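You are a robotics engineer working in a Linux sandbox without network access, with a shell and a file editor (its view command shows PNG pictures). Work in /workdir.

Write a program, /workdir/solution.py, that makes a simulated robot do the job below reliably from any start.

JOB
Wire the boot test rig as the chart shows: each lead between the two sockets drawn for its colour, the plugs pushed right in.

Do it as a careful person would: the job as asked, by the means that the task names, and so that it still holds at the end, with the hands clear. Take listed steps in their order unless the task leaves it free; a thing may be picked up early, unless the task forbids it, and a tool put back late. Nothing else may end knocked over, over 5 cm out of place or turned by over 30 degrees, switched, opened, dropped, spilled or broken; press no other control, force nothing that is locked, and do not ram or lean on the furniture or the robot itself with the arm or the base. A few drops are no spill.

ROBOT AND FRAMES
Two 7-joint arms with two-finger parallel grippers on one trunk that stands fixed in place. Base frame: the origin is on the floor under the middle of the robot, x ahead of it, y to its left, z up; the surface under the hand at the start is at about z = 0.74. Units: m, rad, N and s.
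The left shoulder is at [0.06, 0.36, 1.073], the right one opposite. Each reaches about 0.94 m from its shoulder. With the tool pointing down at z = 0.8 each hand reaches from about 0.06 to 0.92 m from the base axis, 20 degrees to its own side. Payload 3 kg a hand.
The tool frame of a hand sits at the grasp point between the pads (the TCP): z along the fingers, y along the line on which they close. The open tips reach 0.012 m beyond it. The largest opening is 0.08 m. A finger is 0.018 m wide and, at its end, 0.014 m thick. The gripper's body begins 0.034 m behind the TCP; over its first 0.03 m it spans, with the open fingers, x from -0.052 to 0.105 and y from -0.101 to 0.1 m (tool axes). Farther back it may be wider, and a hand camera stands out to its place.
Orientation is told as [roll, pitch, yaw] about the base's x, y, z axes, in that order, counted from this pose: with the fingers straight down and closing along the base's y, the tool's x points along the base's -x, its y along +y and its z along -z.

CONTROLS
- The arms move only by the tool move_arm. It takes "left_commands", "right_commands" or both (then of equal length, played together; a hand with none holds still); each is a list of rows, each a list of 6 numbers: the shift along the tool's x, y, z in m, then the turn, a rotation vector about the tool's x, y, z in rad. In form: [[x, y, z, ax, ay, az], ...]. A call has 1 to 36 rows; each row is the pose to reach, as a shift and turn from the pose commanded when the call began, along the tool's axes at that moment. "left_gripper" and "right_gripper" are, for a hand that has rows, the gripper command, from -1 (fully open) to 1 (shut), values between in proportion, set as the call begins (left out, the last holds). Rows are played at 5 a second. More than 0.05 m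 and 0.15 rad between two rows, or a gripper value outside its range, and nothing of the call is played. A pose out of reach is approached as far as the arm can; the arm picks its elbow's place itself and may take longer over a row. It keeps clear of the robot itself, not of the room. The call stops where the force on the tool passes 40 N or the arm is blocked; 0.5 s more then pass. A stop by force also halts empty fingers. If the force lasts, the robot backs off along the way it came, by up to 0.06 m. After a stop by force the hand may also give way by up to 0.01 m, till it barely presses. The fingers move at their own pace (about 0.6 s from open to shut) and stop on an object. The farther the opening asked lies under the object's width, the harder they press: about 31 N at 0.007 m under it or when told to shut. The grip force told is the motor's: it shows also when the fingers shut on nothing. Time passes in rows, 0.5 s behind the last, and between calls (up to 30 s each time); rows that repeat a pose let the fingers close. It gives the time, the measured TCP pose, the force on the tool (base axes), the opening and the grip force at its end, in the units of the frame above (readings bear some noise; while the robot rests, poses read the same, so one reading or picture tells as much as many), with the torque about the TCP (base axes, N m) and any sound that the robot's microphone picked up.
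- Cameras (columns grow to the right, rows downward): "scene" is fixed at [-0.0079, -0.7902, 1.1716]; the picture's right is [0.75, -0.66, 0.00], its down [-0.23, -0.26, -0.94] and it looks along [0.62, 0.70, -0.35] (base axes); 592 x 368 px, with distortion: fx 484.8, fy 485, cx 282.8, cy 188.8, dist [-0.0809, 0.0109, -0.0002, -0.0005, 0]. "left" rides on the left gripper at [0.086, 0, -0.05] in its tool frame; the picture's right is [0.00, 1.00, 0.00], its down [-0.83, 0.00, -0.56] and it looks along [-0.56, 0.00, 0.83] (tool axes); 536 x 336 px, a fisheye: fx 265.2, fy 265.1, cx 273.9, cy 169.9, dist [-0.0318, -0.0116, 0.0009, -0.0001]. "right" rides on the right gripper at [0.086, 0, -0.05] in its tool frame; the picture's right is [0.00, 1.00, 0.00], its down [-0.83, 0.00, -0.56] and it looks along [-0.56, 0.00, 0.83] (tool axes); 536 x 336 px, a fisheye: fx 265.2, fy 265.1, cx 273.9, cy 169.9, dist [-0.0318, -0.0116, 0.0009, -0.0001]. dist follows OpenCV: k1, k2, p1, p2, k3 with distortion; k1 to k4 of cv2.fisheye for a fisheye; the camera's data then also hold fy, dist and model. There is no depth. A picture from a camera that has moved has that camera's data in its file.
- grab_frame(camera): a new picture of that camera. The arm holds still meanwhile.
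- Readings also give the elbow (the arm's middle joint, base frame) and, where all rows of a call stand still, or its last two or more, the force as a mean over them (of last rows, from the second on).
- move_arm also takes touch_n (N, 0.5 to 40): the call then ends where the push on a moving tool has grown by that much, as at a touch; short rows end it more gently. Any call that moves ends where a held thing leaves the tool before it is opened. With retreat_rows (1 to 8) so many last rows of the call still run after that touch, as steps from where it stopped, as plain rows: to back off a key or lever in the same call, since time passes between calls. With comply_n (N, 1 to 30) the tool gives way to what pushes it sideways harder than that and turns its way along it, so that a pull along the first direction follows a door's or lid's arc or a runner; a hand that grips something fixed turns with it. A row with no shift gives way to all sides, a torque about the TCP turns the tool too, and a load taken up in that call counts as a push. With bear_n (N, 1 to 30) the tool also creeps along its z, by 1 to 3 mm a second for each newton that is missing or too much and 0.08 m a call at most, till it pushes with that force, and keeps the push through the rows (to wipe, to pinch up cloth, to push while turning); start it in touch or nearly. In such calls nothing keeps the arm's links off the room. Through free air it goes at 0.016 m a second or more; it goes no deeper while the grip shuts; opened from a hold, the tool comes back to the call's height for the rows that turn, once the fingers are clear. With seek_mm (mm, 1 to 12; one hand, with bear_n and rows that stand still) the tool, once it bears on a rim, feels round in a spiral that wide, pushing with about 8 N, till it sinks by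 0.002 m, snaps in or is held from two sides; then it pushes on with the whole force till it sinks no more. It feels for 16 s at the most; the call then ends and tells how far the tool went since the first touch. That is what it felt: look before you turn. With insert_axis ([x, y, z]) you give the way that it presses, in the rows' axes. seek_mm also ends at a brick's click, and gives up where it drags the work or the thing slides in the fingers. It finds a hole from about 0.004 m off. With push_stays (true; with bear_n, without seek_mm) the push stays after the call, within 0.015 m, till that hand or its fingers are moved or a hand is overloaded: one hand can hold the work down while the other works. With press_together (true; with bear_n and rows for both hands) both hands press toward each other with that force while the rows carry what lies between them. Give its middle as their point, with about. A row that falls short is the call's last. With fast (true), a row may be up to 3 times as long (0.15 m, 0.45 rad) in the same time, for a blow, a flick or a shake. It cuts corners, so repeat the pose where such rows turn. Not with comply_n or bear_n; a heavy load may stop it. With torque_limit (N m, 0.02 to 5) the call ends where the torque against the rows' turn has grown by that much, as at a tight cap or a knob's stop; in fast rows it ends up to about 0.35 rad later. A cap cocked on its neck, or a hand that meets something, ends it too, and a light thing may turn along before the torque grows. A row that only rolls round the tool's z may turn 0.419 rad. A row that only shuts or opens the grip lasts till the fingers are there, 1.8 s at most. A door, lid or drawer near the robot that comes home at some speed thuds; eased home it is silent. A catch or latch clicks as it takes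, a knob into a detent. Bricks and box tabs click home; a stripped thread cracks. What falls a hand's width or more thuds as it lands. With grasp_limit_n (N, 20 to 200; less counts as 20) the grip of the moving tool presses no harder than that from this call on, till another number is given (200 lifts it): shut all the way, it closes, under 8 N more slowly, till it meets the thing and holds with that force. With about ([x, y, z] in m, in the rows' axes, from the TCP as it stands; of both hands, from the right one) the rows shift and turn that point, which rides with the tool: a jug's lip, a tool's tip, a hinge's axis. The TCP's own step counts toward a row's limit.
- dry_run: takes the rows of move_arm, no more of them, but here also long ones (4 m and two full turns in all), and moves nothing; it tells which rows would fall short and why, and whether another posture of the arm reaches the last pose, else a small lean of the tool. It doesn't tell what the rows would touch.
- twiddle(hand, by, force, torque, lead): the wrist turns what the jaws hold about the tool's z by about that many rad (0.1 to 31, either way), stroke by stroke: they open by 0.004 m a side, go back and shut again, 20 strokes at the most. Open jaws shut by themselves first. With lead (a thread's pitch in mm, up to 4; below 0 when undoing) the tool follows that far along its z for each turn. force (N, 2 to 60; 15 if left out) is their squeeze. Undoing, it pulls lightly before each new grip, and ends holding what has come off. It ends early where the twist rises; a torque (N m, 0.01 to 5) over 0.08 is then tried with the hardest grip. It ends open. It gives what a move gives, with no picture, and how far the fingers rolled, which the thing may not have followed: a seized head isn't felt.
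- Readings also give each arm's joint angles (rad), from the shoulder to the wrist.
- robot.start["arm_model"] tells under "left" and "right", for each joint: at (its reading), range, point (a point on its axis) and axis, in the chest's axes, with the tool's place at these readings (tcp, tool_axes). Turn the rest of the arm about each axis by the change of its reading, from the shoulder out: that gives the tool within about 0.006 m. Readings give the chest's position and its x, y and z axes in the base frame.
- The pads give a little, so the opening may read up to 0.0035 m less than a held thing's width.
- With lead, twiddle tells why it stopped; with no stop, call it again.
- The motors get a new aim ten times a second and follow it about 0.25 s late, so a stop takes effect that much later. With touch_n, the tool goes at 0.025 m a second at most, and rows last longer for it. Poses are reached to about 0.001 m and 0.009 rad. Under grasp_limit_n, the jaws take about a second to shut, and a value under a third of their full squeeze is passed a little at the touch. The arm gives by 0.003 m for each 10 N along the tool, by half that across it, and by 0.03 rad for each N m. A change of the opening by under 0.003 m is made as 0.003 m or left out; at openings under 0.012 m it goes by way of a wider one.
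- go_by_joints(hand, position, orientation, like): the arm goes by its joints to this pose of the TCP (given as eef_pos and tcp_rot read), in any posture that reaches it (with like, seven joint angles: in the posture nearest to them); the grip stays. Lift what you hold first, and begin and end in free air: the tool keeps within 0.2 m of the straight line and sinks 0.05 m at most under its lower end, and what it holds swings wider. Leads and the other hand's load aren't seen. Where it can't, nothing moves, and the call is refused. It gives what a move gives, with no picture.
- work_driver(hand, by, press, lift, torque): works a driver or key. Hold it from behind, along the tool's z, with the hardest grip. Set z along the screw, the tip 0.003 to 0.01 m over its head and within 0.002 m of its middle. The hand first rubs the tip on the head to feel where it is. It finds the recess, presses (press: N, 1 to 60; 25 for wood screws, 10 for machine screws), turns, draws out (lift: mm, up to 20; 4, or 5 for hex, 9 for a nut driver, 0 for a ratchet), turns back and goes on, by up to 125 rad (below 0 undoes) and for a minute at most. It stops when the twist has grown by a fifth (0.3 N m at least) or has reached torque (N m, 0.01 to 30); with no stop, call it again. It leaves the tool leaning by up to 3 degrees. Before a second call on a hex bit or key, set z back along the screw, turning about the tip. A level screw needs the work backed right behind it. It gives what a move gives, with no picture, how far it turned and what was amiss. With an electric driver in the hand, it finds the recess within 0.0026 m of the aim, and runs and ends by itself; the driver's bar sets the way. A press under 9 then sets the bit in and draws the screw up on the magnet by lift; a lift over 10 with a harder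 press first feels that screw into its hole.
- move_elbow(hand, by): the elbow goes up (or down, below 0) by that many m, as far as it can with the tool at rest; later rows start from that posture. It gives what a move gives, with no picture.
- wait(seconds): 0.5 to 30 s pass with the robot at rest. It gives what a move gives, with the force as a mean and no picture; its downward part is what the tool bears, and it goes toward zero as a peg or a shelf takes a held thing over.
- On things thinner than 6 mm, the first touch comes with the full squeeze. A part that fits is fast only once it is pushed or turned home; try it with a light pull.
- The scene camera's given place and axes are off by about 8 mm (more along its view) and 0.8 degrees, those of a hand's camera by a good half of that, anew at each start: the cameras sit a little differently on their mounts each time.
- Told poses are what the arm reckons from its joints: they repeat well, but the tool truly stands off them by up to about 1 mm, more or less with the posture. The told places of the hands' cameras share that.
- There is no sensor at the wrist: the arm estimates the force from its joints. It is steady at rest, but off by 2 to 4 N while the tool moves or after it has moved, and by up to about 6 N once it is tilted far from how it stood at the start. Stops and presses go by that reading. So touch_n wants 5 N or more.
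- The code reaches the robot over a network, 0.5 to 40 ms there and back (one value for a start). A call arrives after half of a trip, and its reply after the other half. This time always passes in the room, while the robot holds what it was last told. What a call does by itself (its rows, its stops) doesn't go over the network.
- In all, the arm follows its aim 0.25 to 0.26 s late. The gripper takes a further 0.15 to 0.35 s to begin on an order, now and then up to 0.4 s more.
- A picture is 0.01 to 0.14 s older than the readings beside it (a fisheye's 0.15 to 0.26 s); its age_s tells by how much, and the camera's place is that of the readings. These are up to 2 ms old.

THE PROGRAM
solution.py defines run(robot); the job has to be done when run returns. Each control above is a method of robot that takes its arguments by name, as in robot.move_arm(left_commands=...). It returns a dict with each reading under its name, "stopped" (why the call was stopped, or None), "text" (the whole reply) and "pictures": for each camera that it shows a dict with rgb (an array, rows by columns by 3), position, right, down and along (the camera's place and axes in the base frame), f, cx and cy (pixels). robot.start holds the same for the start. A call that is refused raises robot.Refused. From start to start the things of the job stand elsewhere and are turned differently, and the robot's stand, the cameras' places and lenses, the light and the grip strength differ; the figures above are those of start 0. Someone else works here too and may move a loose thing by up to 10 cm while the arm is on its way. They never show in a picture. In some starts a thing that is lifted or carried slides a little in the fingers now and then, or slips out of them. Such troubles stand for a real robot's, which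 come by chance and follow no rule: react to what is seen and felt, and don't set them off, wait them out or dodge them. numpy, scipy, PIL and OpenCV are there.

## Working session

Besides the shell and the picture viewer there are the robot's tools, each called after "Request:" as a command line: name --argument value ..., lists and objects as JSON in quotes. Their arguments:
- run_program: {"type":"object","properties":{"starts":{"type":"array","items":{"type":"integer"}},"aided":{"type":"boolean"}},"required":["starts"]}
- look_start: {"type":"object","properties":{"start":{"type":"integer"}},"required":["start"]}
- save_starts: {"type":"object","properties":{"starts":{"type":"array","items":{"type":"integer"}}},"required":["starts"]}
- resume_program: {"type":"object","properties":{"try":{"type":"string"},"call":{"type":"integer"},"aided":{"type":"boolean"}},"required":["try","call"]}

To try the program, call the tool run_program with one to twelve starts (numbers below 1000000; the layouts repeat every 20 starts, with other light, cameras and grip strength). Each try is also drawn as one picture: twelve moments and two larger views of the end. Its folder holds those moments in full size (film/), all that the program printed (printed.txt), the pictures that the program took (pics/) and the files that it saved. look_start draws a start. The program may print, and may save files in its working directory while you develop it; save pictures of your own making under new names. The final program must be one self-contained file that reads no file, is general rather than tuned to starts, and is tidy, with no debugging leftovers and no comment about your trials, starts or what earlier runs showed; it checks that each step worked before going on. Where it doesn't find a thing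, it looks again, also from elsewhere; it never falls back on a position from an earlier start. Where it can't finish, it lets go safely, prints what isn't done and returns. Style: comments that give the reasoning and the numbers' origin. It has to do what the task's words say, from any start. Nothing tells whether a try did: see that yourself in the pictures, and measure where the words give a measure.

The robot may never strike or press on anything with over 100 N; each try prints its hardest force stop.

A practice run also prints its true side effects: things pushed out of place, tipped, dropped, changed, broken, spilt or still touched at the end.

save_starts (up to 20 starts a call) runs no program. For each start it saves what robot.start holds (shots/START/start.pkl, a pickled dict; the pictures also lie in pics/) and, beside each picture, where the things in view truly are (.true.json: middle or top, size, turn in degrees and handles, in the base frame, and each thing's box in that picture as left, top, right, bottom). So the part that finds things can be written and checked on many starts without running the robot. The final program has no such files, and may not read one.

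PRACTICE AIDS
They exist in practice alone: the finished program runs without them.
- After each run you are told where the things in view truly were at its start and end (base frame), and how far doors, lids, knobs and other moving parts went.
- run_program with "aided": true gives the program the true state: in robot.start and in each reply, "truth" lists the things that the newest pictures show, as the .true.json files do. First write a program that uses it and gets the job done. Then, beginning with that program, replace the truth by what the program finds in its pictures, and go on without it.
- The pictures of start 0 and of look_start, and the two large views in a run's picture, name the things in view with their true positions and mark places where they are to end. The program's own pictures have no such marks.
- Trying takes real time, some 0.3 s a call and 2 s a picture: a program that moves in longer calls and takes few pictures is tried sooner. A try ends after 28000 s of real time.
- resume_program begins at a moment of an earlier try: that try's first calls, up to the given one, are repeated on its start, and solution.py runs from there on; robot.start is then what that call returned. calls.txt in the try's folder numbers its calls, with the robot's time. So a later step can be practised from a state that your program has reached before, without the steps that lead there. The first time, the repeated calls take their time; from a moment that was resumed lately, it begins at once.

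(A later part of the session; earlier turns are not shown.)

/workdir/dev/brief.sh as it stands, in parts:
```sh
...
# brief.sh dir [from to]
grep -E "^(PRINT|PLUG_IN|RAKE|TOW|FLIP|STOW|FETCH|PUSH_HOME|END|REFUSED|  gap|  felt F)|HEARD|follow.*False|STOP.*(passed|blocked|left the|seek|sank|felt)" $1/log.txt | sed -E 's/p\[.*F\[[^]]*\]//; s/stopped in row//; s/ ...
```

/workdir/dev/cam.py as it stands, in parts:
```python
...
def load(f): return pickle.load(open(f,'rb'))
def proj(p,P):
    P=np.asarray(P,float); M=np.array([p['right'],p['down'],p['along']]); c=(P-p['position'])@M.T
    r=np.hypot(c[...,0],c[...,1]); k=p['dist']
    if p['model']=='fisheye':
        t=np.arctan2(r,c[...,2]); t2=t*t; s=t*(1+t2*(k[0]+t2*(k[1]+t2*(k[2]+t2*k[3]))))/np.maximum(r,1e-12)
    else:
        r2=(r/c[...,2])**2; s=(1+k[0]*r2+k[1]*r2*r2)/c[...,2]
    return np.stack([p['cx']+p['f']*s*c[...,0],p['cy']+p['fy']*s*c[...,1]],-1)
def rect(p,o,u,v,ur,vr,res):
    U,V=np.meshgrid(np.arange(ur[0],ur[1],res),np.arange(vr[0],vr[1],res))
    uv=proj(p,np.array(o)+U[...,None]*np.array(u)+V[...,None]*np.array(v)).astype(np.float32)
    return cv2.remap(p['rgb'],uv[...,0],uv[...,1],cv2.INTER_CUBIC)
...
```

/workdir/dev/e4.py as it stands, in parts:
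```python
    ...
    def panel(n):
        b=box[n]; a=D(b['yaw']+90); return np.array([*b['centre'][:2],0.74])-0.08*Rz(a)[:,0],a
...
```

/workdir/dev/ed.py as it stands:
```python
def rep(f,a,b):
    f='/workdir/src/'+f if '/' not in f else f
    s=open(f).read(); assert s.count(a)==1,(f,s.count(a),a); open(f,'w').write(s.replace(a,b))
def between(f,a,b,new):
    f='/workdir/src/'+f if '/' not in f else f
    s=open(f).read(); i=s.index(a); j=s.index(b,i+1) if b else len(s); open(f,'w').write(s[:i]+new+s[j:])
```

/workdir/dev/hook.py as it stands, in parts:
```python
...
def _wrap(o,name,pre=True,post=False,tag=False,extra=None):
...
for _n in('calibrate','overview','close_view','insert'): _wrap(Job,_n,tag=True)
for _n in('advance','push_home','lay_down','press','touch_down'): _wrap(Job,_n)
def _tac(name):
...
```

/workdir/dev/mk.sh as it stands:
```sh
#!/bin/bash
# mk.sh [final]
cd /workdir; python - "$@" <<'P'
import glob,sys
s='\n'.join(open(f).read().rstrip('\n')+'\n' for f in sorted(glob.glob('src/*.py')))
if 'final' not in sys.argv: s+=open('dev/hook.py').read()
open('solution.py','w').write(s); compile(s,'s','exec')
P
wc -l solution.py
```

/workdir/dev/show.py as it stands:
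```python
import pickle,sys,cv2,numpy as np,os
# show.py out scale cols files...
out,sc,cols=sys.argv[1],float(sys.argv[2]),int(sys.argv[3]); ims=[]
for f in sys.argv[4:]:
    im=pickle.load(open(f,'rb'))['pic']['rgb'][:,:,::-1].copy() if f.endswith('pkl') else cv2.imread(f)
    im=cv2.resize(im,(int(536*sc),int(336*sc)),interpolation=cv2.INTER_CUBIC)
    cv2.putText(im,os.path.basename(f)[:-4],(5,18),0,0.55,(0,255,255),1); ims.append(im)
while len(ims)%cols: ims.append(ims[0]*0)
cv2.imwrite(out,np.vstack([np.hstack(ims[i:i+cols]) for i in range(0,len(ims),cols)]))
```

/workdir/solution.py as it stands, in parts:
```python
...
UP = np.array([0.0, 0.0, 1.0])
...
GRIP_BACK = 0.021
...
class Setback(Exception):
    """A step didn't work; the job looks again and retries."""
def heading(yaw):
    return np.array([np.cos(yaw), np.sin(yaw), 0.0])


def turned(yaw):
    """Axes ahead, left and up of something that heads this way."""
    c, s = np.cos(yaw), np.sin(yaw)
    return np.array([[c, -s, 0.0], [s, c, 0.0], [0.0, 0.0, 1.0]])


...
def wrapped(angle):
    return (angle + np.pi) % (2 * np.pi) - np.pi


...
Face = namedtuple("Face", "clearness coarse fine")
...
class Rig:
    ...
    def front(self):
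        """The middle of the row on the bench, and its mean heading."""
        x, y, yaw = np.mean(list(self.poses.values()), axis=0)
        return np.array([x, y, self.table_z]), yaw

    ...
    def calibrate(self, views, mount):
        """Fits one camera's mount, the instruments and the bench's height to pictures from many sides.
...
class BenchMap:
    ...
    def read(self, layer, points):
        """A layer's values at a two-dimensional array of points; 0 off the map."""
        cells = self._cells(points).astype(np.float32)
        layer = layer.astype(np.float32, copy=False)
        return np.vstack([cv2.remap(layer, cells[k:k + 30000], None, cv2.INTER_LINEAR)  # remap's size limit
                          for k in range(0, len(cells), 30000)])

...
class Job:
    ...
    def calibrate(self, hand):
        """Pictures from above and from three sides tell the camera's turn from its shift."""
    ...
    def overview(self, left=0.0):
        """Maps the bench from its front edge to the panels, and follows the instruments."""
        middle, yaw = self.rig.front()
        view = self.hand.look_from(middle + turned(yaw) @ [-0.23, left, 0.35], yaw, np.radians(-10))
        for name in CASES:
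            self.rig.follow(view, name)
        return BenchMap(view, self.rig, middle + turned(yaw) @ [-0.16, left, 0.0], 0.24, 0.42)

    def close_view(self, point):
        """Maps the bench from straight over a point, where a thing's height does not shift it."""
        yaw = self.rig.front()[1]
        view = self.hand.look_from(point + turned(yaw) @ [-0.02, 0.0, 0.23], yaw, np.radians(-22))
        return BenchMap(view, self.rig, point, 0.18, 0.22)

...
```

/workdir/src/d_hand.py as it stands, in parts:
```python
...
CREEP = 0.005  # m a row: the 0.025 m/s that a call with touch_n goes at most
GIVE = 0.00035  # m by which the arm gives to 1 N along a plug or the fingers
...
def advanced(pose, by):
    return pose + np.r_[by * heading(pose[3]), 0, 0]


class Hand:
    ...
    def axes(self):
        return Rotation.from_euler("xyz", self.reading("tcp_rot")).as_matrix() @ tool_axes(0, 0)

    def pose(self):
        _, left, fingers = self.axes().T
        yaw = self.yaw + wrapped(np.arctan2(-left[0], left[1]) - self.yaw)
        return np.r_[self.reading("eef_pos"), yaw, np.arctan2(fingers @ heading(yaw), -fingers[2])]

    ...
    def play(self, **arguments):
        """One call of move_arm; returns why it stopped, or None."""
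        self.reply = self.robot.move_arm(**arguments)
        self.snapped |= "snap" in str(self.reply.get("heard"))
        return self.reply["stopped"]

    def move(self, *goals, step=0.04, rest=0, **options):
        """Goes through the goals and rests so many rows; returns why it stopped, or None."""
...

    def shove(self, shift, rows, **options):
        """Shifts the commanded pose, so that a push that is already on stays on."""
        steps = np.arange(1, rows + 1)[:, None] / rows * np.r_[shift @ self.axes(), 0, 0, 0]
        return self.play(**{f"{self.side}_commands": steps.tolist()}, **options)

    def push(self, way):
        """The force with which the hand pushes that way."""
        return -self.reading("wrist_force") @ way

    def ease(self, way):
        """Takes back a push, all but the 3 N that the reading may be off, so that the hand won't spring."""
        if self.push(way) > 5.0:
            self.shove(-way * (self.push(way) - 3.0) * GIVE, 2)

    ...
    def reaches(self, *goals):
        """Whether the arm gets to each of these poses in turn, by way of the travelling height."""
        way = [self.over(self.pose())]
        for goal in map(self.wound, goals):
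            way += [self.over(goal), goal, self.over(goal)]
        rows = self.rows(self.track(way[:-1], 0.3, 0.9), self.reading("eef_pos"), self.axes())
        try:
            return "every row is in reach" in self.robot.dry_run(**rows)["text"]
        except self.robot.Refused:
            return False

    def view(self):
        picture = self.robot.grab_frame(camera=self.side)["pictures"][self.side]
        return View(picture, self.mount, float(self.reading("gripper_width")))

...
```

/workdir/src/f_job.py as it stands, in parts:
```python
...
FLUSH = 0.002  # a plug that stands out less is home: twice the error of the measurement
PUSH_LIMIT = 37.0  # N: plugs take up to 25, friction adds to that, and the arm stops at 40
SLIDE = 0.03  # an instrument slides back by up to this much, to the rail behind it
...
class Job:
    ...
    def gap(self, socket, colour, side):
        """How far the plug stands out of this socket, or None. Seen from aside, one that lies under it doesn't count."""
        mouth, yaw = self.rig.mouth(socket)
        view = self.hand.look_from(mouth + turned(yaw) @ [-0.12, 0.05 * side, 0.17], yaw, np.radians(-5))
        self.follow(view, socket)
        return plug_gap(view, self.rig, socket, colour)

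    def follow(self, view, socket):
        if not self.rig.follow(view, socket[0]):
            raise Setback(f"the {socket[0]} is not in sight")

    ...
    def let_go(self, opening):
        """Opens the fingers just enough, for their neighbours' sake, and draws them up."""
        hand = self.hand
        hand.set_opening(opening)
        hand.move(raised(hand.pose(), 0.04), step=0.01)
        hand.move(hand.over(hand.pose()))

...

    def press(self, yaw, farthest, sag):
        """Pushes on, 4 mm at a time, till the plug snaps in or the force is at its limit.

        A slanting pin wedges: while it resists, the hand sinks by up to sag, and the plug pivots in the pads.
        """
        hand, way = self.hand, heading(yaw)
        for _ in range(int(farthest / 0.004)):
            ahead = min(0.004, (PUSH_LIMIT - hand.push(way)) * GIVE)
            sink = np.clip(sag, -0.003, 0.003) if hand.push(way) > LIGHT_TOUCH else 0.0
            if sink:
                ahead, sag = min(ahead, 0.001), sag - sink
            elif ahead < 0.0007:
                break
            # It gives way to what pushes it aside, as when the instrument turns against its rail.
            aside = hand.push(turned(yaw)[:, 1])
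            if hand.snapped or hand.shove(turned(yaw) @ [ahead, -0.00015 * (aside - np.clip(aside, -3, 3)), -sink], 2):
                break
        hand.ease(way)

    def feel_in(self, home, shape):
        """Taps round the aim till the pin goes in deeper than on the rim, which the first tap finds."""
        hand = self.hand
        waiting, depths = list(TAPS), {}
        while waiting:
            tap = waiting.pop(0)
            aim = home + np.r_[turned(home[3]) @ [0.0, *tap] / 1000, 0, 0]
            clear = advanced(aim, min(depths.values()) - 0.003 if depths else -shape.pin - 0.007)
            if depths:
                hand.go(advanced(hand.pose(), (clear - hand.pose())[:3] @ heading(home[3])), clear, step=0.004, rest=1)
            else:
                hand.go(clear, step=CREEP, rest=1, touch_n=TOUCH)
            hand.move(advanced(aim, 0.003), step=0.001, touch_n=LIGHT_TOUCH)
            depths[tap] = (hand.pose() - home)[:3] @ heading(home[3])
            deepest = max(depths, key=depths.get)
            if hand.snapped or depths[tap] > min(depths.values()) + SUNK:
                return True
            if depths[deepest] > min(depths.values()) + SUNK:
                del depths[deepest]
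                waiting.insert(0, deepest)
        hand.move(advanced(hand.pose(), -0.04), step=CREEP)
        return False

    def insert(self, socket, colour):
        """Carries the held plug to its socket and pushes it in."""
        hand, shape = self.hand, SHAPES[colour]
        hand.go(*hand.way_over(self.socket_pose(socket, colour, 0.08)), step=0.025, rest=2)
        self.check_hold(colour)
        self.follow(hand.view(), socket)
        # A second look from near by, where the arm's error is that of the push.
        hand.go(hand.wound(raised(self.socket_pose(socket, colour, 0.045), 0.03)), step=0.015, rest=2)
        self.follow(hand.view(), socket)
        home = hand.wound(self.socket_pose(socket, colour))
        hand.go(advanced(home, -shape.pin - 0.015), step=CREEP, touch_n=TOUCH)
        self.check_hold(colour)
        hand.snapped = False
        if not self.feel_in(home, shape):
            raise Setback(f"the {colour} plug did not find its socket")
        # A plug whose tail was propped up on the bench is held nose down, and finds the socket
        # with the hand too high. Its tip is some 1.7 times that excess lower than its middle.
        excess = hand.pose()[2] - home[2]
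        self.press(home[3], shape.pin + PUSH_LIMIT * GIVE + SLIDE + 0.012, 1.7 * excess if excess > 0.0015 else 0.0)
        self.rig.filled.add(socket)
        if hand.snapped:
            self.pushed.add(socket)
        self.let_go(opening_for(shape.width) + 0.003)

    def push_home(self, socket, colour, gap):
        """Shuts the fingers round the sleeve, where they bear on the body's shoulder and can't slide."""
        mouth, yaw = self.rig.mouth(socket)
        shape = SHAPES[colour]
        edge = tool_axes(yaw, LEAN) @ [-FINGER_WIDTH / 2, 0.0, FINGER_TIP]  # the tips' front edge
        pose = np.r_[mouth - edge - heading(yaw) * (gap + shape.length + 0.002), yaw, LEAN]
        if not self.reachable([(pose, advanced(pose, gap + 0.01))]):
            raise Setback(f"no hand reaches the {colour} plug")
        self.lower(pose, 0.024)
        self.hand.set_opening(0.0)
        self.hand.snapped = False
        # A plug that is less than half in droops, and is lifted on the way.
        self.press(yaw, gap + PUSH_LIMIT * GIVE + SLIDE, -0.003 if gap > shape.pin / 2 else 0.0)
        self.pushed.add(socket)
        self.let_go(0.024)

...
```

```bash
cd /workdir && awk '/PIC s035/,/PIC s037/' runs/009_start1/log.txt | cut -c1-150 | grep -v follow; python dev/show.py v/a.png 1 3 runs/009_start1/s03[4-9]*.pkl
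```

```text
  #201 PIC s035_right_overview
CLOSE_VIEW [0.568, 0.103, 0.74]
  #202 370.3 r n9  p[0.6085, 0.1037, 0.8918] r[-0.0, 0.38, 0.0] F[0.8, 0.2, 0.2] w0.0239  
  #203 PIC s036_right_close_view
  no plug_in <red [0.568, 0.102] 48 s1.18 n50 err 0.8 0.4 z5.7 -1d t89> 0.001 clear 0.030 room 0.000
  no tow <red [0.568, 0.102] 48 s1.18 n50 err 0.8 0.4 z5.7 -1d t89> 0.07 0.001 clear 0.030 room 0.000
  no rake <red [0.568, 0.102] 48 s1.18 n50 err 0.8 0.4 z5.7 -1d t89> clear 0.030 room 0.000
  no tow <red [0.568, 0.102] 48 s1.18 n50 err 0.8 0.4 z5.7 -1d t89> 0.25 0.001 clear 0.030 room 0.000
PLUG_IN <red [0.568, 0.102] 48 s1.18 n50 err 0.8 0.4 z5.7 -1d t89> ((supply +)) 0.0 right (supply +)
TOUCH_DOWN [0.564, 0.097, 0.755, 0.83, 0.436] 0.0210
  #205 373.7 r n12 {'right_gripper': 0.48} p[0.5643, 0.0977, 0.8756] r[0.0, -0.44, 0.82] F[-1.4, -0.5, 1.5] w0.0211  
  #206 379.0 r n24 {'touch_n': 10.0} p[0.5645, 0.0972, 0.7586] r[0.0, -0.44, 0.83] F[-1.3, -1.1, 1.1] w0.0211  
  #207 381.1 r n9 {'touch_n': 6.0} p[0.5643, 0.0974, 0.755] r[0.0, -0.44, 0.83] F[-3.0, -2.4, 3.8] w0.0211  STOP 8 (right): touch
  #208 387.2 r n4 {'right_gripper': 1.0} p[0.5642, 0.0965, 0.7551] r[0.0, -0.44, 0.83] F[-1.1, 1.0, 1.0] w0.0125  
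  #209 389.5 r n9  p[0.5654, 0.0953, 0.871] r[-0.0, -0.43, 0.83] F[3.6, 1.7, -7.4] w0.0122  
INSERT (supply +) red
  #210 392.4 r n12  p[0.5715, 0.0785, 0.8754] r[0.0, -0.43, 0.0] F[3.8, 3.3, -8.2] w0.0122  
  #211 PIC s037_right_insert
```

View /workdir/v/a.png

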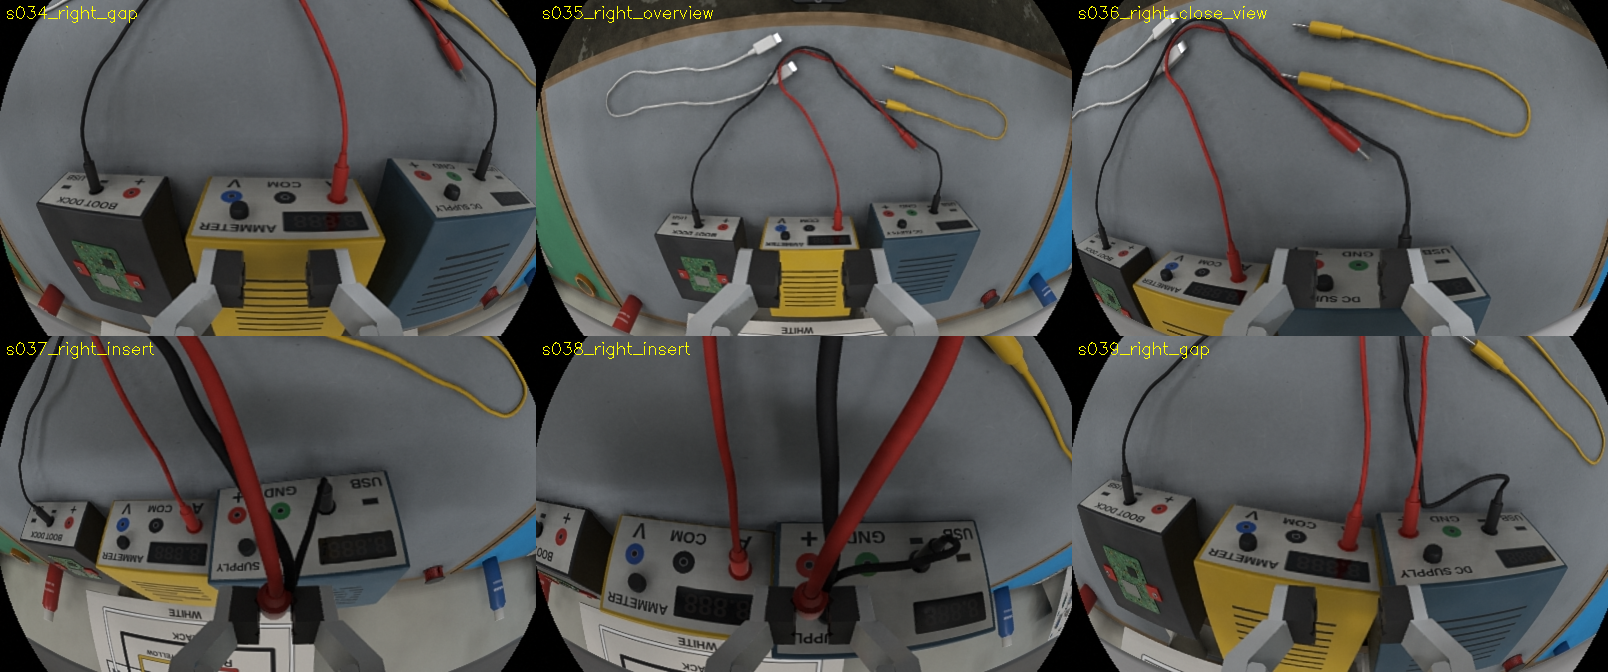

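```bash
cd /workdir && cat > dev/x3.py <<'E'

def _run(robot):
    job=Job(robot); job.hand=job.hands['right']; job.calibrate(job.hands['left']); job.overview()
    m,yaw=job.rig.front()
    job.close_view(m+turned(yaw)@[-0.19,0.24,0]); job.close_view(m+turned(yaw)@[-0.19,-0.18,0])
E
dev/mk.sh && cat dev/x3.py >> solution.py
```

```text
1477 solution.py
```

Request:
run_program --starts '[3,6,7,9,10,11,14,16,17]' --aided true

```text
start 3: the program ran to its end; ended at 29 s after 19 calls; force stops 0; side effects: none; picture: runs/012_start3/film.png
truly, at the start (base frame, m): black lead middle [0.561, 0.219, 0.745]; black test plug middle [0.615, 0.059, 0.746], turned 27.0 degrees; black test plug middle [0.658, 0.081, 0.746], turned 27.0 degrees; red lead middle [0.572, -0.193, 0.743]; red test plug middle [0.579, -0.064, 0.746], turned -14.0 degrees; red test plug middle [0.625, -0.075, 0.746], turned -14.0 degrees; yellow lead middle [0.573, 0.269, 0.743]; yellow test plug middle [0.524, 0.149, 0.746], turned -11.0 degrees; yellow test plug middle [0.571, 0.139, 0.746], turned -11.0 degrees; white lead middle [0.457, -0.206, 0.74]; white data plug middle [0.479, -0.04, 0.744], turned -16.0 degrees; white data plug middle [0.525, -0.053, 0.744], turned -16.0 degrees; bench supply middle [0.808, 0.157, 0.787], turned -88.0 degrees; boot dock middle [0.803, -0.182, 0.774], turned -95.0 degrees; ammeter middle [0.813, -0.015, 0.782], turned -87.0 degrees
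truly, at the end (base frame, m): black lead middle [0.561, 0.219, 0.745]; black test plug middle [0.615, 0.059, 0.746], turned 27.0 degrees; black test plug middle [0.658, 0.081, 0.746], turned 27.0 degrees; red lead middle [0.572, -0.193, 0.743]; red test plug middle [0.579, -0.064, 0.746], turned -14.0 degrees; red test plug middle [0.625, -0.075, 0.746], turned -14.0 degrees; yellow lead middle [0.573, 0.269, 0.743]; yellow test plug middle [0.524, 0.149, 0.746], turned -11.0 degrees; yellow test plug middle [0.571, 0.139, 0.746], turned -11.0 degrees; white lead middle [0.457, -0.206, 0.74]; white data plug middle [0.479, -0.04, 0.744], turned -16.0 degrees; white data plug middle [0.525, -0.053, 0.744], turned -16.0 degrees; boot dock middle [0.803, -0.182, 0.774], turned -95.0 degrees; ammeter middle [0.813, -0.015, 0.782], turned -87.0 degrees; bench supply middle [0.808, 0.157, 0.787], turned -88.0 degrees

start 6: the program ran to its end; ended at 28 s after 18 calls; force stops 0; side effects: none; picture: runs/012_start6/film.png
truly, at the start (base frame, m): black lead middle [0.441, 0.231, 0.743]; black test plug middle [0.508, 0.084, 0.746], turned 28.0 degrees; black test plug middle [0.556, 0.092, 0.746], turned 33.0 degrees; red lead middle [0.5, -0.217, 0.743]; red test plug middle [0.489, -0.087, 0.746], turned -6.0 degrees; red test plug middle [0.537, -0.092, 0.746], turned -6.0 degrees; yellow lead middle [0.394, 0.208, 0.744]; yellow test plug middle [0.361, 0.086, 0.746], turned 0.0 degrees; yellow test plug middle [0.408, 0.076, 0.746], turned -1.0 degrees; white lead middle [0.405, -0.36, 0.742]; white data plug middle [0.372, -0.195, 0.744], turned 3.0 degrees; white data plug middle [0.42, -0.193, 0.744], turned 3.0 degrees; boot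 dock middle [0.661, -0.236, 0.774], turned -98.0 degrees; bench supply middle [0.694, 0.103, 0.787], turned -87.0 degrees; ammeter middle [0.704, -0.067, 0.782], turned -87.0 degrees
truly, at the end (base frame, m): black lead middle [0.441, 0.231, 0.743]; black test plug middle [0.508, 0.084, 0.746], turned 28.0 degrees; black test plug middle [0.556, 0.092, 0.746], turned 33.0 degrees; red lead middle [0.5, -0.217, 0.743]; red test plug middle [0.489, -0.087, 0.746], turned -6.0 degrees; red test plug middle [0.537, -0.092, 0.746], turned -6.0 degrees; yellow lead middle [0.394, 0.208, 0.744]; yellow test plug middle [0.361, 0.086, 0.746], turned 0.0 degrees; yellow test plug middle [0.408, 0.076, 0.746], turned -1.0 degrees; white lead middle [0.405, -0.36, 0.742]; white data plug middle [0.372, -0.195, 0.744], turned 3.0 degrees; white data plug middle [0.42, -0.193, 0.744], turned 3.0 degrees; boot dock middle [0.661, -0.236, 0.774], turned -98.0 degrees; ammeter middle [0.704, -0.067, 0.782], turned -87.0 degrees; bench supply middle [0.694, 0.103, 0.787], turned -87.0 degrees

start 7: the program ran to its end; ended at 28 s after 19 calls; force stops 0; side effects: none; picture: runs/012_start7/film.png
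truly, at the start (base frame, m): black lead middle [0.594, 0.153, 0.743]; black test plug middle [0.586, -0.019, 0.746], turned 7.0 degrees; black test plug middle [0.635, -0.014, 0.746], turned 6.0 degrees; red lead middle [0.616, -0.259, 0.743]; red test plug middle [0.592, -0.135, 0.746], turned 7.0 degrees; red test plug middle [0.64, -0.129, 0.746], turned 7.0 degrees; yellow lead middle [0.559, 0.147, 0.745]; yellow test plug middle [0.474, 0.047, 0.746], turned -30.0 degrees; yellow test plug middle [0.514, 0.027, 0.746], turned -30.0 degrees; white lead middle [0.49, -0.316, 0.742]; white data plug middle [0.475, -0.149, 0.744], turned -3.0 degrees; white data plug middle [0.523, -0.151, 0.744], turned -3.0 degrees; boot dock middle [0.741, -0.288, 0.774], turned -99.0 degrees; bench supply middle [0.783, 0.043, 0.787], turned -95.0 degrees; ammeter middle [0.796, -0.124, 0.782], turned -93.0 degrees
truly, at the end (base frame, m): black lead middle [0.594, 0.153, 0.743]; black test plug middle [0.586, -0.019, 0.746], turned 7.0 degrees; black test plug middle [0.635, -0.014, 0.746], turned 6.0 degrees; red lead middle [0.616, -0.259, 0.743]; red test plug middle [0.592, -0.135, 0.746], turned 7.0 degrees; red test plug middle [0.64, -0.129, 0.746], turned 7.0 degrees; yellow lead middle [0.559, 0.147, 0.745]; yellow test plug middle [0.474, 0.047, 0.746], turned -30.0 degrees; yellow test plug middle [0.514, 0.027, 0.746], turned -30.0 degrees; white lead middle [0.49, -0.316, 0.742]; white data plug middle [0.475, -0.149, 0.744], turned -3.0 degrees; white data plug middle [0.523, -0.151, 0.744], turned -3.0 degrees; boot dock middle [0.741, -0.288, 0.774], turned -99.0 degrees; ammeter middle [0.796, -0.124, 0.782], turned -93.0 degrees; bench supply middle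 [0.783, 0.043, 0.787], turned -95.0 degrees

start 9: the program ran to its end; ended at 27 s after 18 calls; force stops 0; side effects: none; picture: runs/012_start9/film.png
truly, at the start (base frame, m): black lead middle [0.571, 0.272, 0.743]; black test plug middle [0.545, 0.102, 0.746], turned -1.0 degrees; black test plug middle [0.593, 0.101, 0.746], turned 0.0 degrees; red lead middle [0.503, -0.144, 0.747]; red test plug middle [0.538, -0.028, 0.747], turned -31.0 degrees; red test plug middle [0.584, -0.034, 0.746], turned -30.0 degrees; yellow lead middle [0.498, 0.098, 0.743]; yellow test plug middle [0.438, -0.017, 0.746], turned -17.0 degrees; yellow test plug middle [0.484, -0.031, 0.746], turned -17.0 degrees; white lead middle [0.536, -0.271, 0.742]; white data plug middle [0.448, -0.124, 0.744], turned 26.0 degrees; white data plug middle [0.485, -0.117, 0.744], turned 19.0 degrees; boot dock middle [0.771, -0.203, 0.774], turned -90.0 degrees; bench supply middle [0.75, 0.139, 0.787], turned -84.0 degrees; ammeter middle [0.762, -0.041, 0.782], turned -91.0 degrees
truly, at the end (base frame, m): black lead middle [0.571, 0.272, 0.743]; black test plug middle [0.545, 0.102, 0.746], turned -1.0 degrees; black test plug middle [0.593, 0.101, 0.746], turned 0.0 degrees; red lead middle [0.503, -0.144, 0.747]; red test plug middle [0.538, -0.028, 0.747], turned -31.0 degrees; red test plug middle [0.584, -0.034, 0.746], turned -30.0 degrees; yellow lead middle [0.498, 0.098, 0.743]; yellow test plug middle [0.438, -0.017, 0.746], turned -17.0 degrees; yellow test plug middle [0.484, -0.031, 0.746], turned -17.0 degrees; white lead middle [0.536, -0.271, 0.742]; white data plug middle [0.448, -0.124, 0.744], turned 26.0 degrees; white data plug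 middle [0.485, -0.117, 0.744], turned 19.0 degrees; boot dock middle [0.771, -0.203, 0.774], turned -90.0 degrees; ammeter middle [0.762, -0.041, 0.782], turned -91.0 degrees; bench supply middle [0.75, 0.139, 0.787], turned -84.0 degrees

start 10: the program ran to its end; ended at 26 s after 18 calls; force stops 0; side effects: none; picture: runs/012_start10/film.png
truly, at the start (base frame, m): black lead middle [0.486, 0.202, 0.744]; black test plug middle [0.441, 0.037, 0.746], turned -1.0 degrees; black test plug middle [0.489, 0.031, 0.746], turned -5.0 degrees; red lead middle [0.548, -0.302, 0.743]; red test plug middle [0.506, -0.193, 0.746], turned 30.0 degrees; red test plug middle [0.547, -0.169, 0.746], turned 30.0 degrees; yellow lead middle [0.446, 0.061, 0.744]; yellow test plug middle [0.371, -0.045, 0.746], turned -21.0 degrees; yellow test plug middle [0.414, -0.065, 0.746], turned -23.0 degrees; white lead middle [0.322, -0.305, 0.742]; white data plug middle [0.328, -0.137, 0.744], turned -10.0 degrees; white data plug middle [0.375, -0.146, 0.744], turned -10.0 degrees; bench supply middle [0.648, 0.051, 0.787], turned -81.0 degrees; boot dock middle [0.661, -0.3, 0.774], turned -99.0 degrees; ammeter middle [0.679, -0.131, 0.782], turned -94.0 degrees; wiring chart middle [0.872, -0.183, 0.917], turned -91.0 degrees
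truly, at the end (base frame, m): black lead middle [0.486, 0.202, 0.744]; black test plug middle [0.441, 0.037, 0.746], turned -1.0 degrees; black test plug middle [0.489, 0.031, 0.746], turned -5.0 degrees; red lead middle [0.548, -0.302, 0.743]; red test plug middle [0.506, -0.193, 0.746], turned 30.0 degrees; red test plug middle [0.547, -0.169, 0.746], turned 30.0 degrees; yellow lead middle [0.446, 0.061, 0.744]; yellow test plug middle [0.371, -0.045, 0.746], turned -21.0 degrees; yellow test plug middle [0.414, -0.065, 0.746], turned -23.0 degrees; white lead middle [0.322, -0.305, 0.742]; white data plug middle [0.328, -0.137, 0.744], turned -10.0 degrees; white data plug middle [0.375, -0.146, 0.744], turned -10.0 degrees; boot dock middle [0.661, -0.3, 0.774], turned -99.0 degrees; ammeter middle [0.679, -0.131, 0.782], turned -94.0 degrees; bench supply middle [0.648, 0.051, 0.787], turned -81.0 degrees

start 11: the program ran to its end; ended at 28 s after 18 calls; force stops 0; side effects: none; picture: runs/012_start11/film.png
truly, at the start (base frame, m): black lead middle [0.527, 0.272, 0.744]; black test plug middle [0.536, 0.098, 0.746], turned 2.0 degrees; black test plug middle [0.58, 0.112, 0.746], turned 12.0 degrees; red lead middle [0.505, -0.217, 0.744]; red test plug middle [0.536, -0.095, 0.746], turned -23.0 degrees; red test plug middle [0.579, -0.106, 0.746], turned -21.0 degrees; yellow lead middle [0.484, 0.261, 0.743]; yellow test plug middle [0.427, 0.145, 0.746], turned -13.0 degrees; yellow test plug middle [0.474, 0.132, 0.746], turned -14.0 degrees; white lead middle [0.477, -0.219, 0.744]; white data plug middle [0.419, -0.061, 0.744], turned 12.0 degrees; white data plug middle [0.466, -0.051, 0.744], turned 10.0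 degrees; boot dock middle [0.728, -0.167, 0.774], turned -105.0 degrees; ammeter middle [0.758, -0.002, 0.782], turned -95.0 degrees; wiring chart middle [0.944, 0.023, 0.917], turned -94.0 degrees; bench supply middle [0.765, 0.168, 0.787], turned -90.0 degrees
truly, at the end (base frame, m): black lead middle [0.527, 0.272, 0.744]; black test plug middle [0.536, 0.098, 0.746], turned 2.0 degrees; black test plug middle [0.58, 0.112, 0.746], turned 12.0 degrees; red lead middle [0.505, -0.217, 0.744]; red test plug middle [0.536, -0.095, 0.746], turned -23.0 degrees; red test plug middle [0.579, -0.106, 0.746], turned -21.0 degrees; yellow lead middle [0.484, 0.261, 0.743]; yellow test plug middle [0.427, 0.145, 0.746], turned -13.0 degrees; yellow test plug middle [0.474, 0.132, 0.746], turned -14.0 degrees; white lead middle [0.477, -0.219, 0.744]; white data plug middle [0.419, -0.061, 0.744], turned 12.0 degrees; white data plug middle [0.466, -0.051, 0.744], turned 10.0 degrees; boot dock middle [0.728, -0.167, 0.774], turned -105.0 degrees; ammeter middle [0.758, -0.002, 0.782], turned -95.0 degrees; bench supply middle [0.765, 0.168, 0.787], turned -90.0 degrees; pink phone body middle [0.373, -0.938, 0.758], turned -95.0 degrees

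start 14: the program ran to its end; ended at 27 s after 18 calls; force stops 0; side effects: none; picture: runs/012_start14/film.png
truly, at the start (base frame, m): black lead middle [0.5, 0.239, 0.743]; black test plug middle [0.539, 0.078, 0.746], turned 28.0 degrees; black test plug middle [0.589, 0.085, 0.746], turned 21.0 degrees; red lead middle [0.516, -0.198, 0.743]; red test plug middle [0.452, -0.083, 0.746], turned -5.0 degrees; red test plug middle [0.5, -0.087, 0.746], turned -5.0 degrees; yellow lead middle [0.446, 0.208, 0.744]; yellow test plug middle [0.444, 0.077, 0.746], turned 3.0 degrees; yellow test plug middle [0.469, 0.086, 0.746], turned 2.0 degrees; white lead middle [0.389, -0.337, 0.741]; white data plug middle [0.445, -0.178, 0.744], turned -27.0 degrees; white data plug middle [0.487, -0.201, 0.744], turned -27.0 degrees; boot dock middle [0.744, -0.247, 0.774], turned -95.0 degrees; bench supply middle [0.763, 0.078, 0.787], turned -96.0 degrees; ammeter middle [0.763, -0.088, 0.782], turned -94.0 degrees
truly, at the end (base frame, m): black lead middle [0.5, 0.239, 0.743]; black test plug middle [0.539, 0.078, 0.746], turned 28.0 degrees; black test plug middle [0.589, 0.085, 0.746], turned 21.0 degrees; red lead middle [0.516, -0.198, 0.743]; red test plug middle [0.452, -0.083, 0.746], turned -5.0 degrees; red test plug middle [0.5, -0.087, 0.746], turned -5.0 degrees; yellow lead middle [0.446, 0.208, 0.744]; yellow test plug middle [0.444, 0.077, 0.746], turned 3.0 degrees; yellow test plug middle [0.469, 0.086, 0.746], turned 2.0 degrees; white lead middle [0.389, -0.337, 0.741]; white data plug middle [0.445, -0.178, 0.744], turned -27.0 degrees; white data plug middle [0.487, -0.201, 0.744], turned -27.0 degrees; boot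 dock middle [0.744, -0.247, 0.774], turned -95.0 degrees; ammeter middle [0.763, -0.088, 0.782], turned -94.0 degrees; bench supply middle [0.763, 0.078, 0.787], turned -96.0 degrees

start 16: the program ran to its end; ended at 28 s after 19 calls; force stops 0; side effects: none; picture: runs/012_start16/film.png
truly, at the start (base frame, m): black lead middle [0.637, 0.214, 0.743]; black test plug middle [0.567, 0.057, 0.746], turned -16.0 degrees; black test plug middle [0.613, 0.044, 0.746], turned -16.0 degrees; red lead middle [0.603, -0.254, 0.743]; red test plug middle [0.535, -0.142, 0.746], turned 14.0 degrees; red test plug middle [0.581, -0.13, 0.746], turned 14.0 degrees; yellow lead middle [0.454, 0.092, 0.742]; yellow test plug middle [0.47, -0.037, 0.746], turned 18.0 degrees; yellow test plug middle [0.516, -0.022, 0.746], turned 18.0 degrees; white lead middle [0.564, -0.387, 0.742]; white data plug middle [0.509, -0.228, 0.744], turned 11.0 degrees; white data plug middle [0.557, -0.219, 0.744], turned 11.0 degrees; bench supply middle [0.783, 0.066, 0.787], turned -86.0 degrees; ammeter middle [0.817, -0.102, 0.782], turned -90.0 degrees; boot dock middle [0.803, -0.259, 0.774], turned -88.0 degrees
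truly, at the end (base frame, m): black lead middle [0.637, 0.214, 0.743]; black test plug middle [0.567, 0.057, 0.746], turned -16.0 degrees; black test plug middle [0.613, 0.044, 0.746], turned -16.0 degrees; red lead middle [0.603, -0.254, 0.743]; red test plug middle [0.535, -0.142, 0.746], turned 14.0 degrees; red test plug middle [0.581, -0.13, 0.746], turned 14.0 degrees; yellow lead middle [0.454, 0.092, 0.742]; yellow test plug middle [0.47, -0.037, 0.746], turned 18.0 degrees; yellow test plug middle [0.516, -0.022, 0.746], turned 18.0 degrees; white lead middle [0.564, -0.387, 0.742]; white data plug middle [0.509, -0.228, 0.744], turned 11.0 degrees; white data plug middle [0.557, -0.219, 0.744], turned 11.0 degrees; boot dock middle [0.803, -0.259, 0.774], turned -88.0 degrees; ammeter middle [0.817, -0.102, 0.782], turned -90.0 degrees; bench supply middle [0.783, 0.066, 0.787], turned -86.0 degrees; wiring chart middle [0.999, -0.16, 0.917], turned -90.0 degrees

start 17: the program ran to its end; ended at 27 s after 18 calls; force stops 0; side effects: none; picture: runs/012_start17/film.png
truly, at the start (base frame, m): black lead middle [0.424, 0.101, 0.745]; black test plug middle [0.458, -0.065, 0.746], turned 20.0 degrees; black test plug middle [0.503, -0.048, 0.746], turned 20.0 degrees; red lead middle [0.517, -0.258, 0.743]; red test plug middle [0.509, -0.132, 0.746], turned 0.0 degrees; red test plug middle [0.557, -0.131, 0.746], turned 0.0 degrees; yellow lead middle [0.433, 0.156, 0.743]; yellow test plug middle [0.382, 0.037, 0.746], turned -12.0 degrees; yellow test plug middle [0.429, 0.027, 0.746], turned -12.0 degrees; white lead middle [0.316, -0.306, 0.739]; white data plug middle [0.342, -0.14, 0.744], turned -17.0 degrees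; white data plug middle [0.388, -0.154, 0.744], turned -17.0 degrees; bench supply middle [0.654, 0.088, 0.787], turned -87.0 degrees; boot dock middle [0.642, -0.255, 0.774], turned -94.0 degrees; ammeter middle [0.676, -0.091, 0.782], turned -89.0 degrees; wire spool middle [0.903, 0.412, 0.755], turned -88.0 degrees
truly, at the end (base frame, m): black lead middle [0.424, 0.101, 0.745]; black test plug middle [0.458, -0.065, 0.746], turned 20.0 degrees; black test plug middle [0.503, -0.048, 0.746], turned 20.0 degrees; red lead middle [0.517, -0.258, 0.743]; red test plug middle [0.509, -0.132, 0.746], turned 0.0 degrees; red test plug middle [0.557, -0.131, 0.746], turned 0.0 degrees; yellow lead middle [0.433, 0.156, 0.743]; yellow test plug middle [0.382, 0.037, 0.746], turned -12.0 degrees; yellow test plug middle [0.429, 0.027, 0.746], turned -12.0 degrees; white lead middle [0.316, -0.306, 0.739]; white data plug middle [0.342, -0.14, 0.744], turned -17.0 degrees; white data plug middle [0.388, -0.154, 0.744], turned -17.0 degrees; boot dock middle [0.642, -0.255, 0.774], turned -94.0 degrees; ammeter middle [0.676, -0.091, 0.782], turned -89.0 degrees; bench supply middle [0.654, 0.088, 0.787], turned -87.0 degrees
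```

```bash
cd /workdir && cat > dev/crop.py <<'E'
import sys,glob,os; sys.path.insert(0,'dev')
from cam import *
ims=[]
for f in sys.argv[2:]:
    p=load(f)['pic']; o=p['position']*[1,1,0]+[0.02,0,0.746]
    im=rect(p,o,[0,-1,0],[-1,0,0],(-0.22,0.22),(-0.125,0.125),0.00085); cv2.putText(im,f.split('/')[1][4:]+' '+os.path.basename(f)[:4],(5,15),0,0.5,(255,255,0),1); ims.append(im)
while len(ims)%3: ims.append(ims[0]*0)
cv2.imwrite(sys.argv[1],np.vstack([np.hstack(ims[i:i+3]) for i in range(0,len(ims),3)])[:,:,::-1])
E
python dev/crop.py v/a.png runs/012_start{3,6,7,10,11,14,17}/s006*.pkl runs/012_start{9,11,14,16,17}/s007*.pkl
```

```text
(no output)
```

View /workdir/v/a.png

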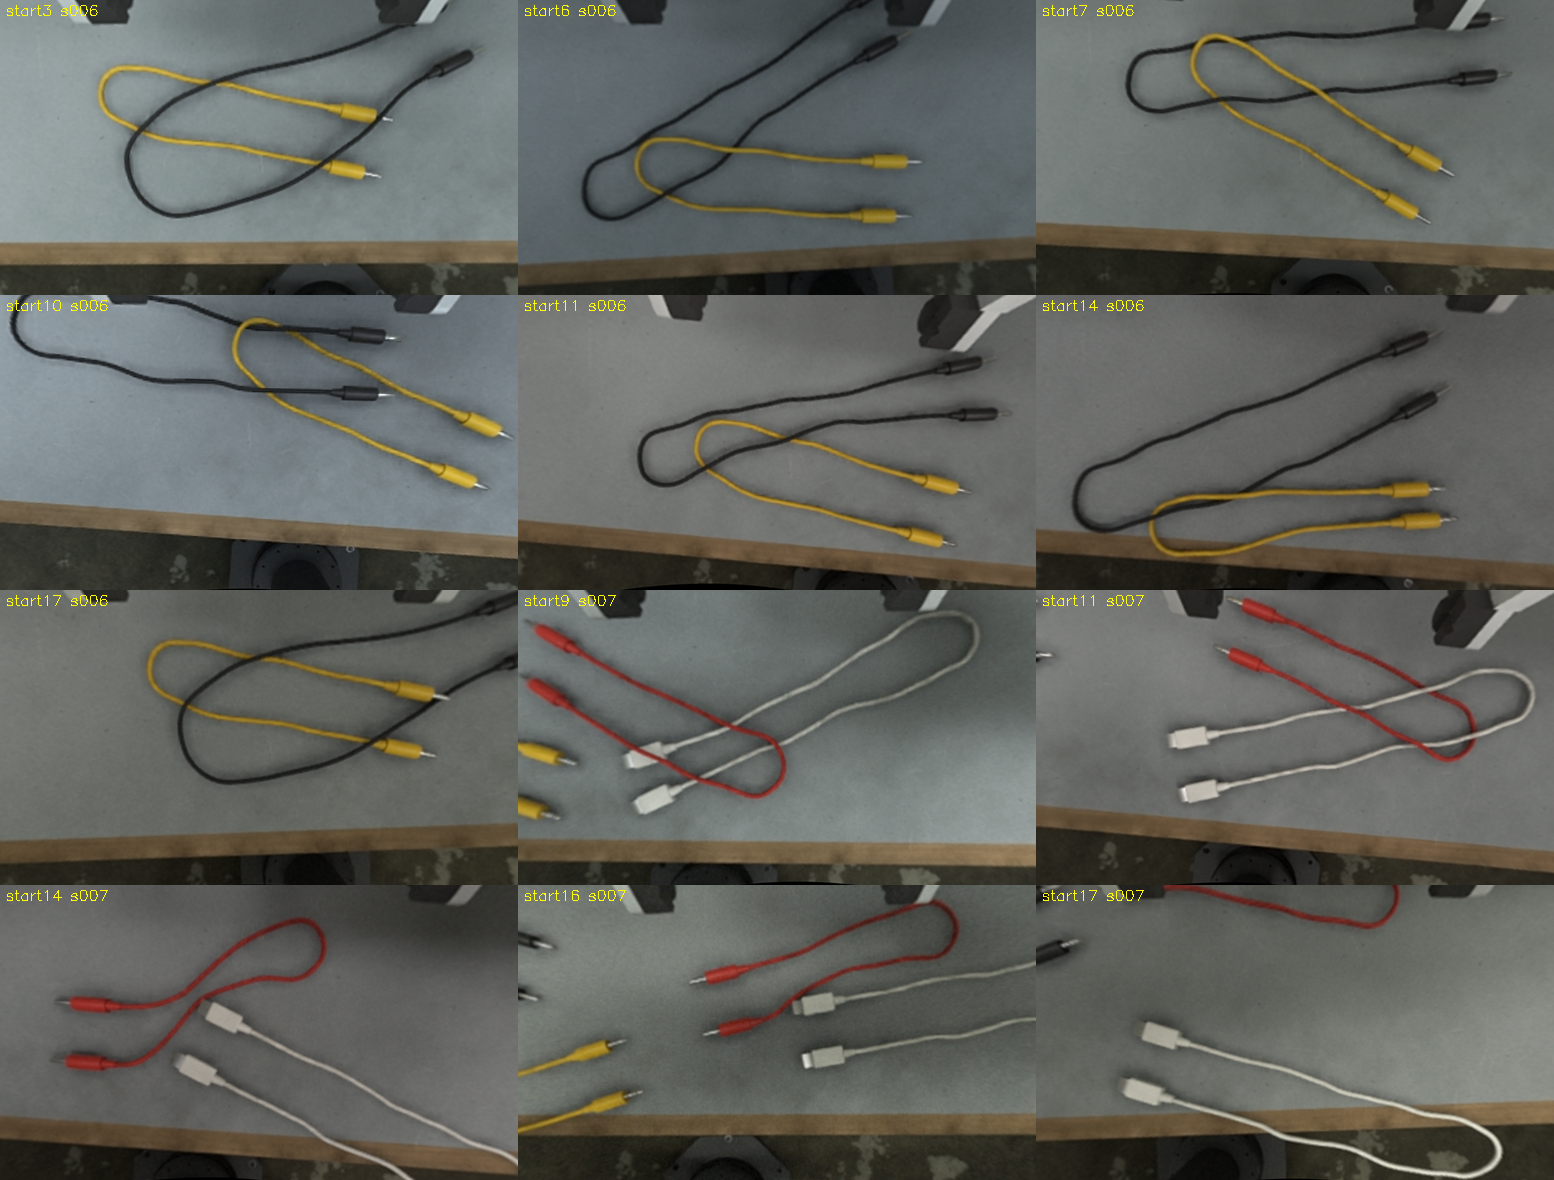

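```bash
cd /workdir && grep -E "^(TOW|PLUG_IN|TOUCH_DOWN|LAY_DOWN|PRINT|FEEL_IN)|inhand" runs/009_start3/log.txt | awk '/white/{f=1} f' | cut -c1-125 | head -24; for s in 0 1 3 4 5 6 7 8; do grep -E "^PLUG_IN <white" runs/009_start$s/log.txt | sed -E 's/.*(z[-0-9.]+ [-0-9]+d t[0-9]+)>.*/\1/' | tr '\n' ';'; echo; done
```

```text
TOW <white [0.479, -0.039] 74 s1.11 n47 err -0.7 0.5 z4.3 -1d t90> ((supply USB) (dock USB)) 0.07 0.001 right 0.0130
TOUCH_DOWN [0.465, -0.088, 0.752, 1.296, 0.0] 0.0130
LAY_DOWN [0.519, 0.11, 0.752, 0.31, 0.0] 0.0130
PLUG_IN <white [0.568, 0.123] 19 s1.13 n27 err -0.7 1.2 z5.3 0d t85> ((supply USB) (dock USB)) 0.001 right (supply USB)
TOUCH_DOWN [0.561, 0.121, 0.754, 0.336, 0.436] 0.0250
  inhand [-0.5 -0.4  1.3] 85
  inhand [-0.1  0.1  1.4] 85
FEEL_IN [0.67, 0.159, 0.784, 0.319, 0.436]
TOW <white [0.523, -0.052] 59 s1.10 n50 err 0.2 0.2 z5.3 1d t88> ((dock USB)) 0.07 0.001 right 0.0130
TOUCH_DOWN [0.488, -0.1, 0.752, 0.683, 0.0] 0.0130
LAY_DOWN [0.515, -0.191, 0.752, -0.144, 0.0] 0.0130
TOW <white [0.551, -0.132] 29 s1.08 n50 err -0.7 1.0 z7.3 1d t85> ((dock USB)) 0.07 0.001 right 0.0130
TOUCH_DOWN [0.506, -0.153, 0.752, 0.119, 0.0] 0.0130
LAY_DOWN [0.542, -0.214, 0.752, -0.147, 0.0] 0.0130
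PLUG_IN <white [0.589, -0.213] 17 s1.13 n50 err -0.9 1.0 z8.3 1d t90> ((dock USB)) 0.001 right (dock USB)
TOUCH_DOWN [0.582, -0.215, 0.754, 0.29, 0.436] 0.0250
PRINT Trying again: the white plug is not held properly
TOW <white [0.589, -0.213] 17 s1.14 n50 err -0.4 -0.2 z8.3 1d t90> ((dock USB)) 0.07 0.001 right 0.0250
TOUCH_DOWN [0.589, -0.213, 0.752, 0.291, 0.0] 0.0250
LAY_DOWN [0.594, -0.273, 0.752, -0.147, 0.0] 0.0250
PLUG_IN <white [0.594, -0.273] -8 s1.13 n50 err -0.5 0.7 z8.3 0d t90> ((dock USB)) 0.001 right (dock USB)
TOUCH_DOWN [0.587, -0.272, 0.754, -0.135, 0.436] 0.0250
  inhand [-0.6  0.1  4.5] 90
  inhand [-0.2 -0.2  4.3] 90
z3.8 0d t90;z4.8 -0d t89;
z3.7 1d t90;
z5.3 0d t85;z8.3 1d t90;z8.3 0d t90;z11.3 5d t70;z8.3 -0d t90;
z2.8 0d t90;z4.8 0d t90;
z4.0 -1d t90;z4.0 0d t90;z4.0 0d t90;
z3.9 -0d t90;z3.9 -0d t90;
z3.9 -1d t90;z3.9 -1d t90;
z5.2 -1d t91;z5.2 -1d t86;
```

```bash
cd /workdir && cp -r src /tmp/src_009 && cat > /tmp/e.py <<'E'
exec(open('/workdir/dev/ed.py').read())
between('d_hand.py','    def shove(self','    def push(self','''    def shove(self, shifts, turn=0.0):
        """A row for each shift of the commanded pose, turning it meanwhile; a push that is on stays on."""
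        turns = np.linspace(0.0, turn, len(shifts) + 1)[1:, None] * UP
        rows = np.c_[np.array(shifts) @ self.axes(), turns @ self.axes()]
        return self.play(**{f"{self.side}_commands": rows.tolist()})

''')
rep('d_hand.py','self.shove(-way * (self.push(way) - 3.0) * GIVE, 2)','self.shove(np.outer([0.5, 1.0], -way * (self.push(way) - 3.0) * GIVE))')
between('f_job.py','    def press(self','    def feel_in','''    def press(self, socket, reach):
        """Pushes the plug on till it snaps in; returns how far the TCP, home at reach from the panel, is short.

        The arm sags sideways under a push, and that wedges a pin: so each step
        gives way to the side load, and a plug that stalls is wiggled.
        """
        hand, stalls = self.hand, 0

        def short():
            mouth, yaw = self.rig.mouth(socket)
            return (mouth - hand.pose()[:3]) @ heading(yaw) - reach

        for _ in range(50):
            # Beyond home, either the instrument has slid, or the fingers are sliding toward its panel.
            if hand.snapped or short() < -0.001 and (not self.rig.follow(hand.view(), socket[0]) or short() < 0.0):
                break
            before, yaw = short(), self.rig.mouth(socket)[1]
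            push, left, up = hand.push(turned(yaw))
            ahead = min(0.003, ((PUSH_LIMIT if before < DETENT else GLIDE_LIMIT) - push) * GIVE)
            # An instrument turns as it slides; the hand turns with it about the socket.
            turn = wrapped(yaw - hand.pose()[3])
            turn = np.clip(turn, -0.04, 0.04) if abs(turn) > 0.02 else 0.0
            shift = np.array([ahead, -SIDE_GIVE * left - turn * reach, -SIDE_GIVE * up])
            stalled = ahead < 0.001
            if hand.shove((shift + WIGGLE if stalled else np.outer([0.5, 1.0], shift)) @ turned(yaw).T, turn):
                break
            stalls += stalled and short() > before - 0.0005
            if stalls == 5:
                break
        hand.ease(heading(hand.pose()[3]))
        return short()

''')
between('f_job.py','        if not self.feel_in(home, shape):','        self.rig.filled.add(socket)\n        if hand.snapped','''        if not self.feel_in(home, shape) or self.press(socket, GRIP_BACK) > DETENT and not hand.snapped:
            hand.move(advanced(hand.pose(), -0.04), step=CREEP)
            raise Setback(f"the {colour} plug did not go into its socket")
''')
rep('f_job.py','''        hand.move(advanced(hand.pose(), -0.04), step=CREEP)
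        return False''','''        return False''')
between('f_job.py','        # A plug that is less than half in droops','        self.pushed.add(socket)\n        self.let_go(0.024)','''        self.press(socket, edge @ heading(yaw) + shape.length)
''')
between('f_job.py','PUSH_LIMIT = ','SURE = ','''DETENT = 0.0055  # a plug resists over its last 3.5 mm; the grip may be 2 mm off
PUSH_LIMIT = 35.0  # N: plugs take up to 25, friction adds to that, and the arm stops at 40
GLIDE_LIMIT = 12.0  # N before the detent, where only a wedged pin resists
SIDE_GIVE = 0.00015  # m by which the arm gives to 1 N across the tool
# Ahead, left and up; wider than the 1 mm within which the arm sticks.
WIGGLE = 0.0015 * np.array([(0, 0, 1), (0, 0, 1), (0, 0, -1), (0, 0, -1), (0, 1, 0), (0, 1, 0), (0, -1, 0), (0, -1, 0), (0, 0, 0)])
SLIDE = 0.04  # an instrument slides back by about this much at most, to the rail behind it
''')
rep('/workdir/dev/hook.py',"for _n in('advance','push_home','lay_down','press','touch_down'): _wrap(Job,_n)","for _n in('advance','push_home','lay_down','touch_down'): _wrap(Job,_n)\n_wrap(Job,'press',post=True,tag=True)")
E
python /tmp/e.py; cat > dev/res.py <<'E'

def _restore(robot,f):
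    d=_pk.load(open(f,'rb')); job=Job(robot); job.rig.__dict__.update(d['rig']); job.rig.faces={n:Face(*f) for n,f in job.rig.faces.items()}
    job.hand=job.hands[d['cam']]; job.hand.mount[:]=d['mount']; return job
E
cat > /tmp/x.py <<'E'
def _run(robot):
    job=_restore(robot,'/workdir/runs/009_start5/PK'); so=('dock','-')
    job.press(so,GRIP_BACK); job.rig.follow(job.hand.view(),'dock'); job.let_go(0.024); job.gap(so,'black',1)
E
pk=$(basename $(ls runs/009_start5/*insert.pkl | sed -n 2p)); echo $pk; dev/mk.sh; cat dev/res.py >> solution.py; sed "s/PK/$pk/" /tmp/x.py >> solution.py
```

```text
s016_left_insert.pkl
1492 solution.py
```

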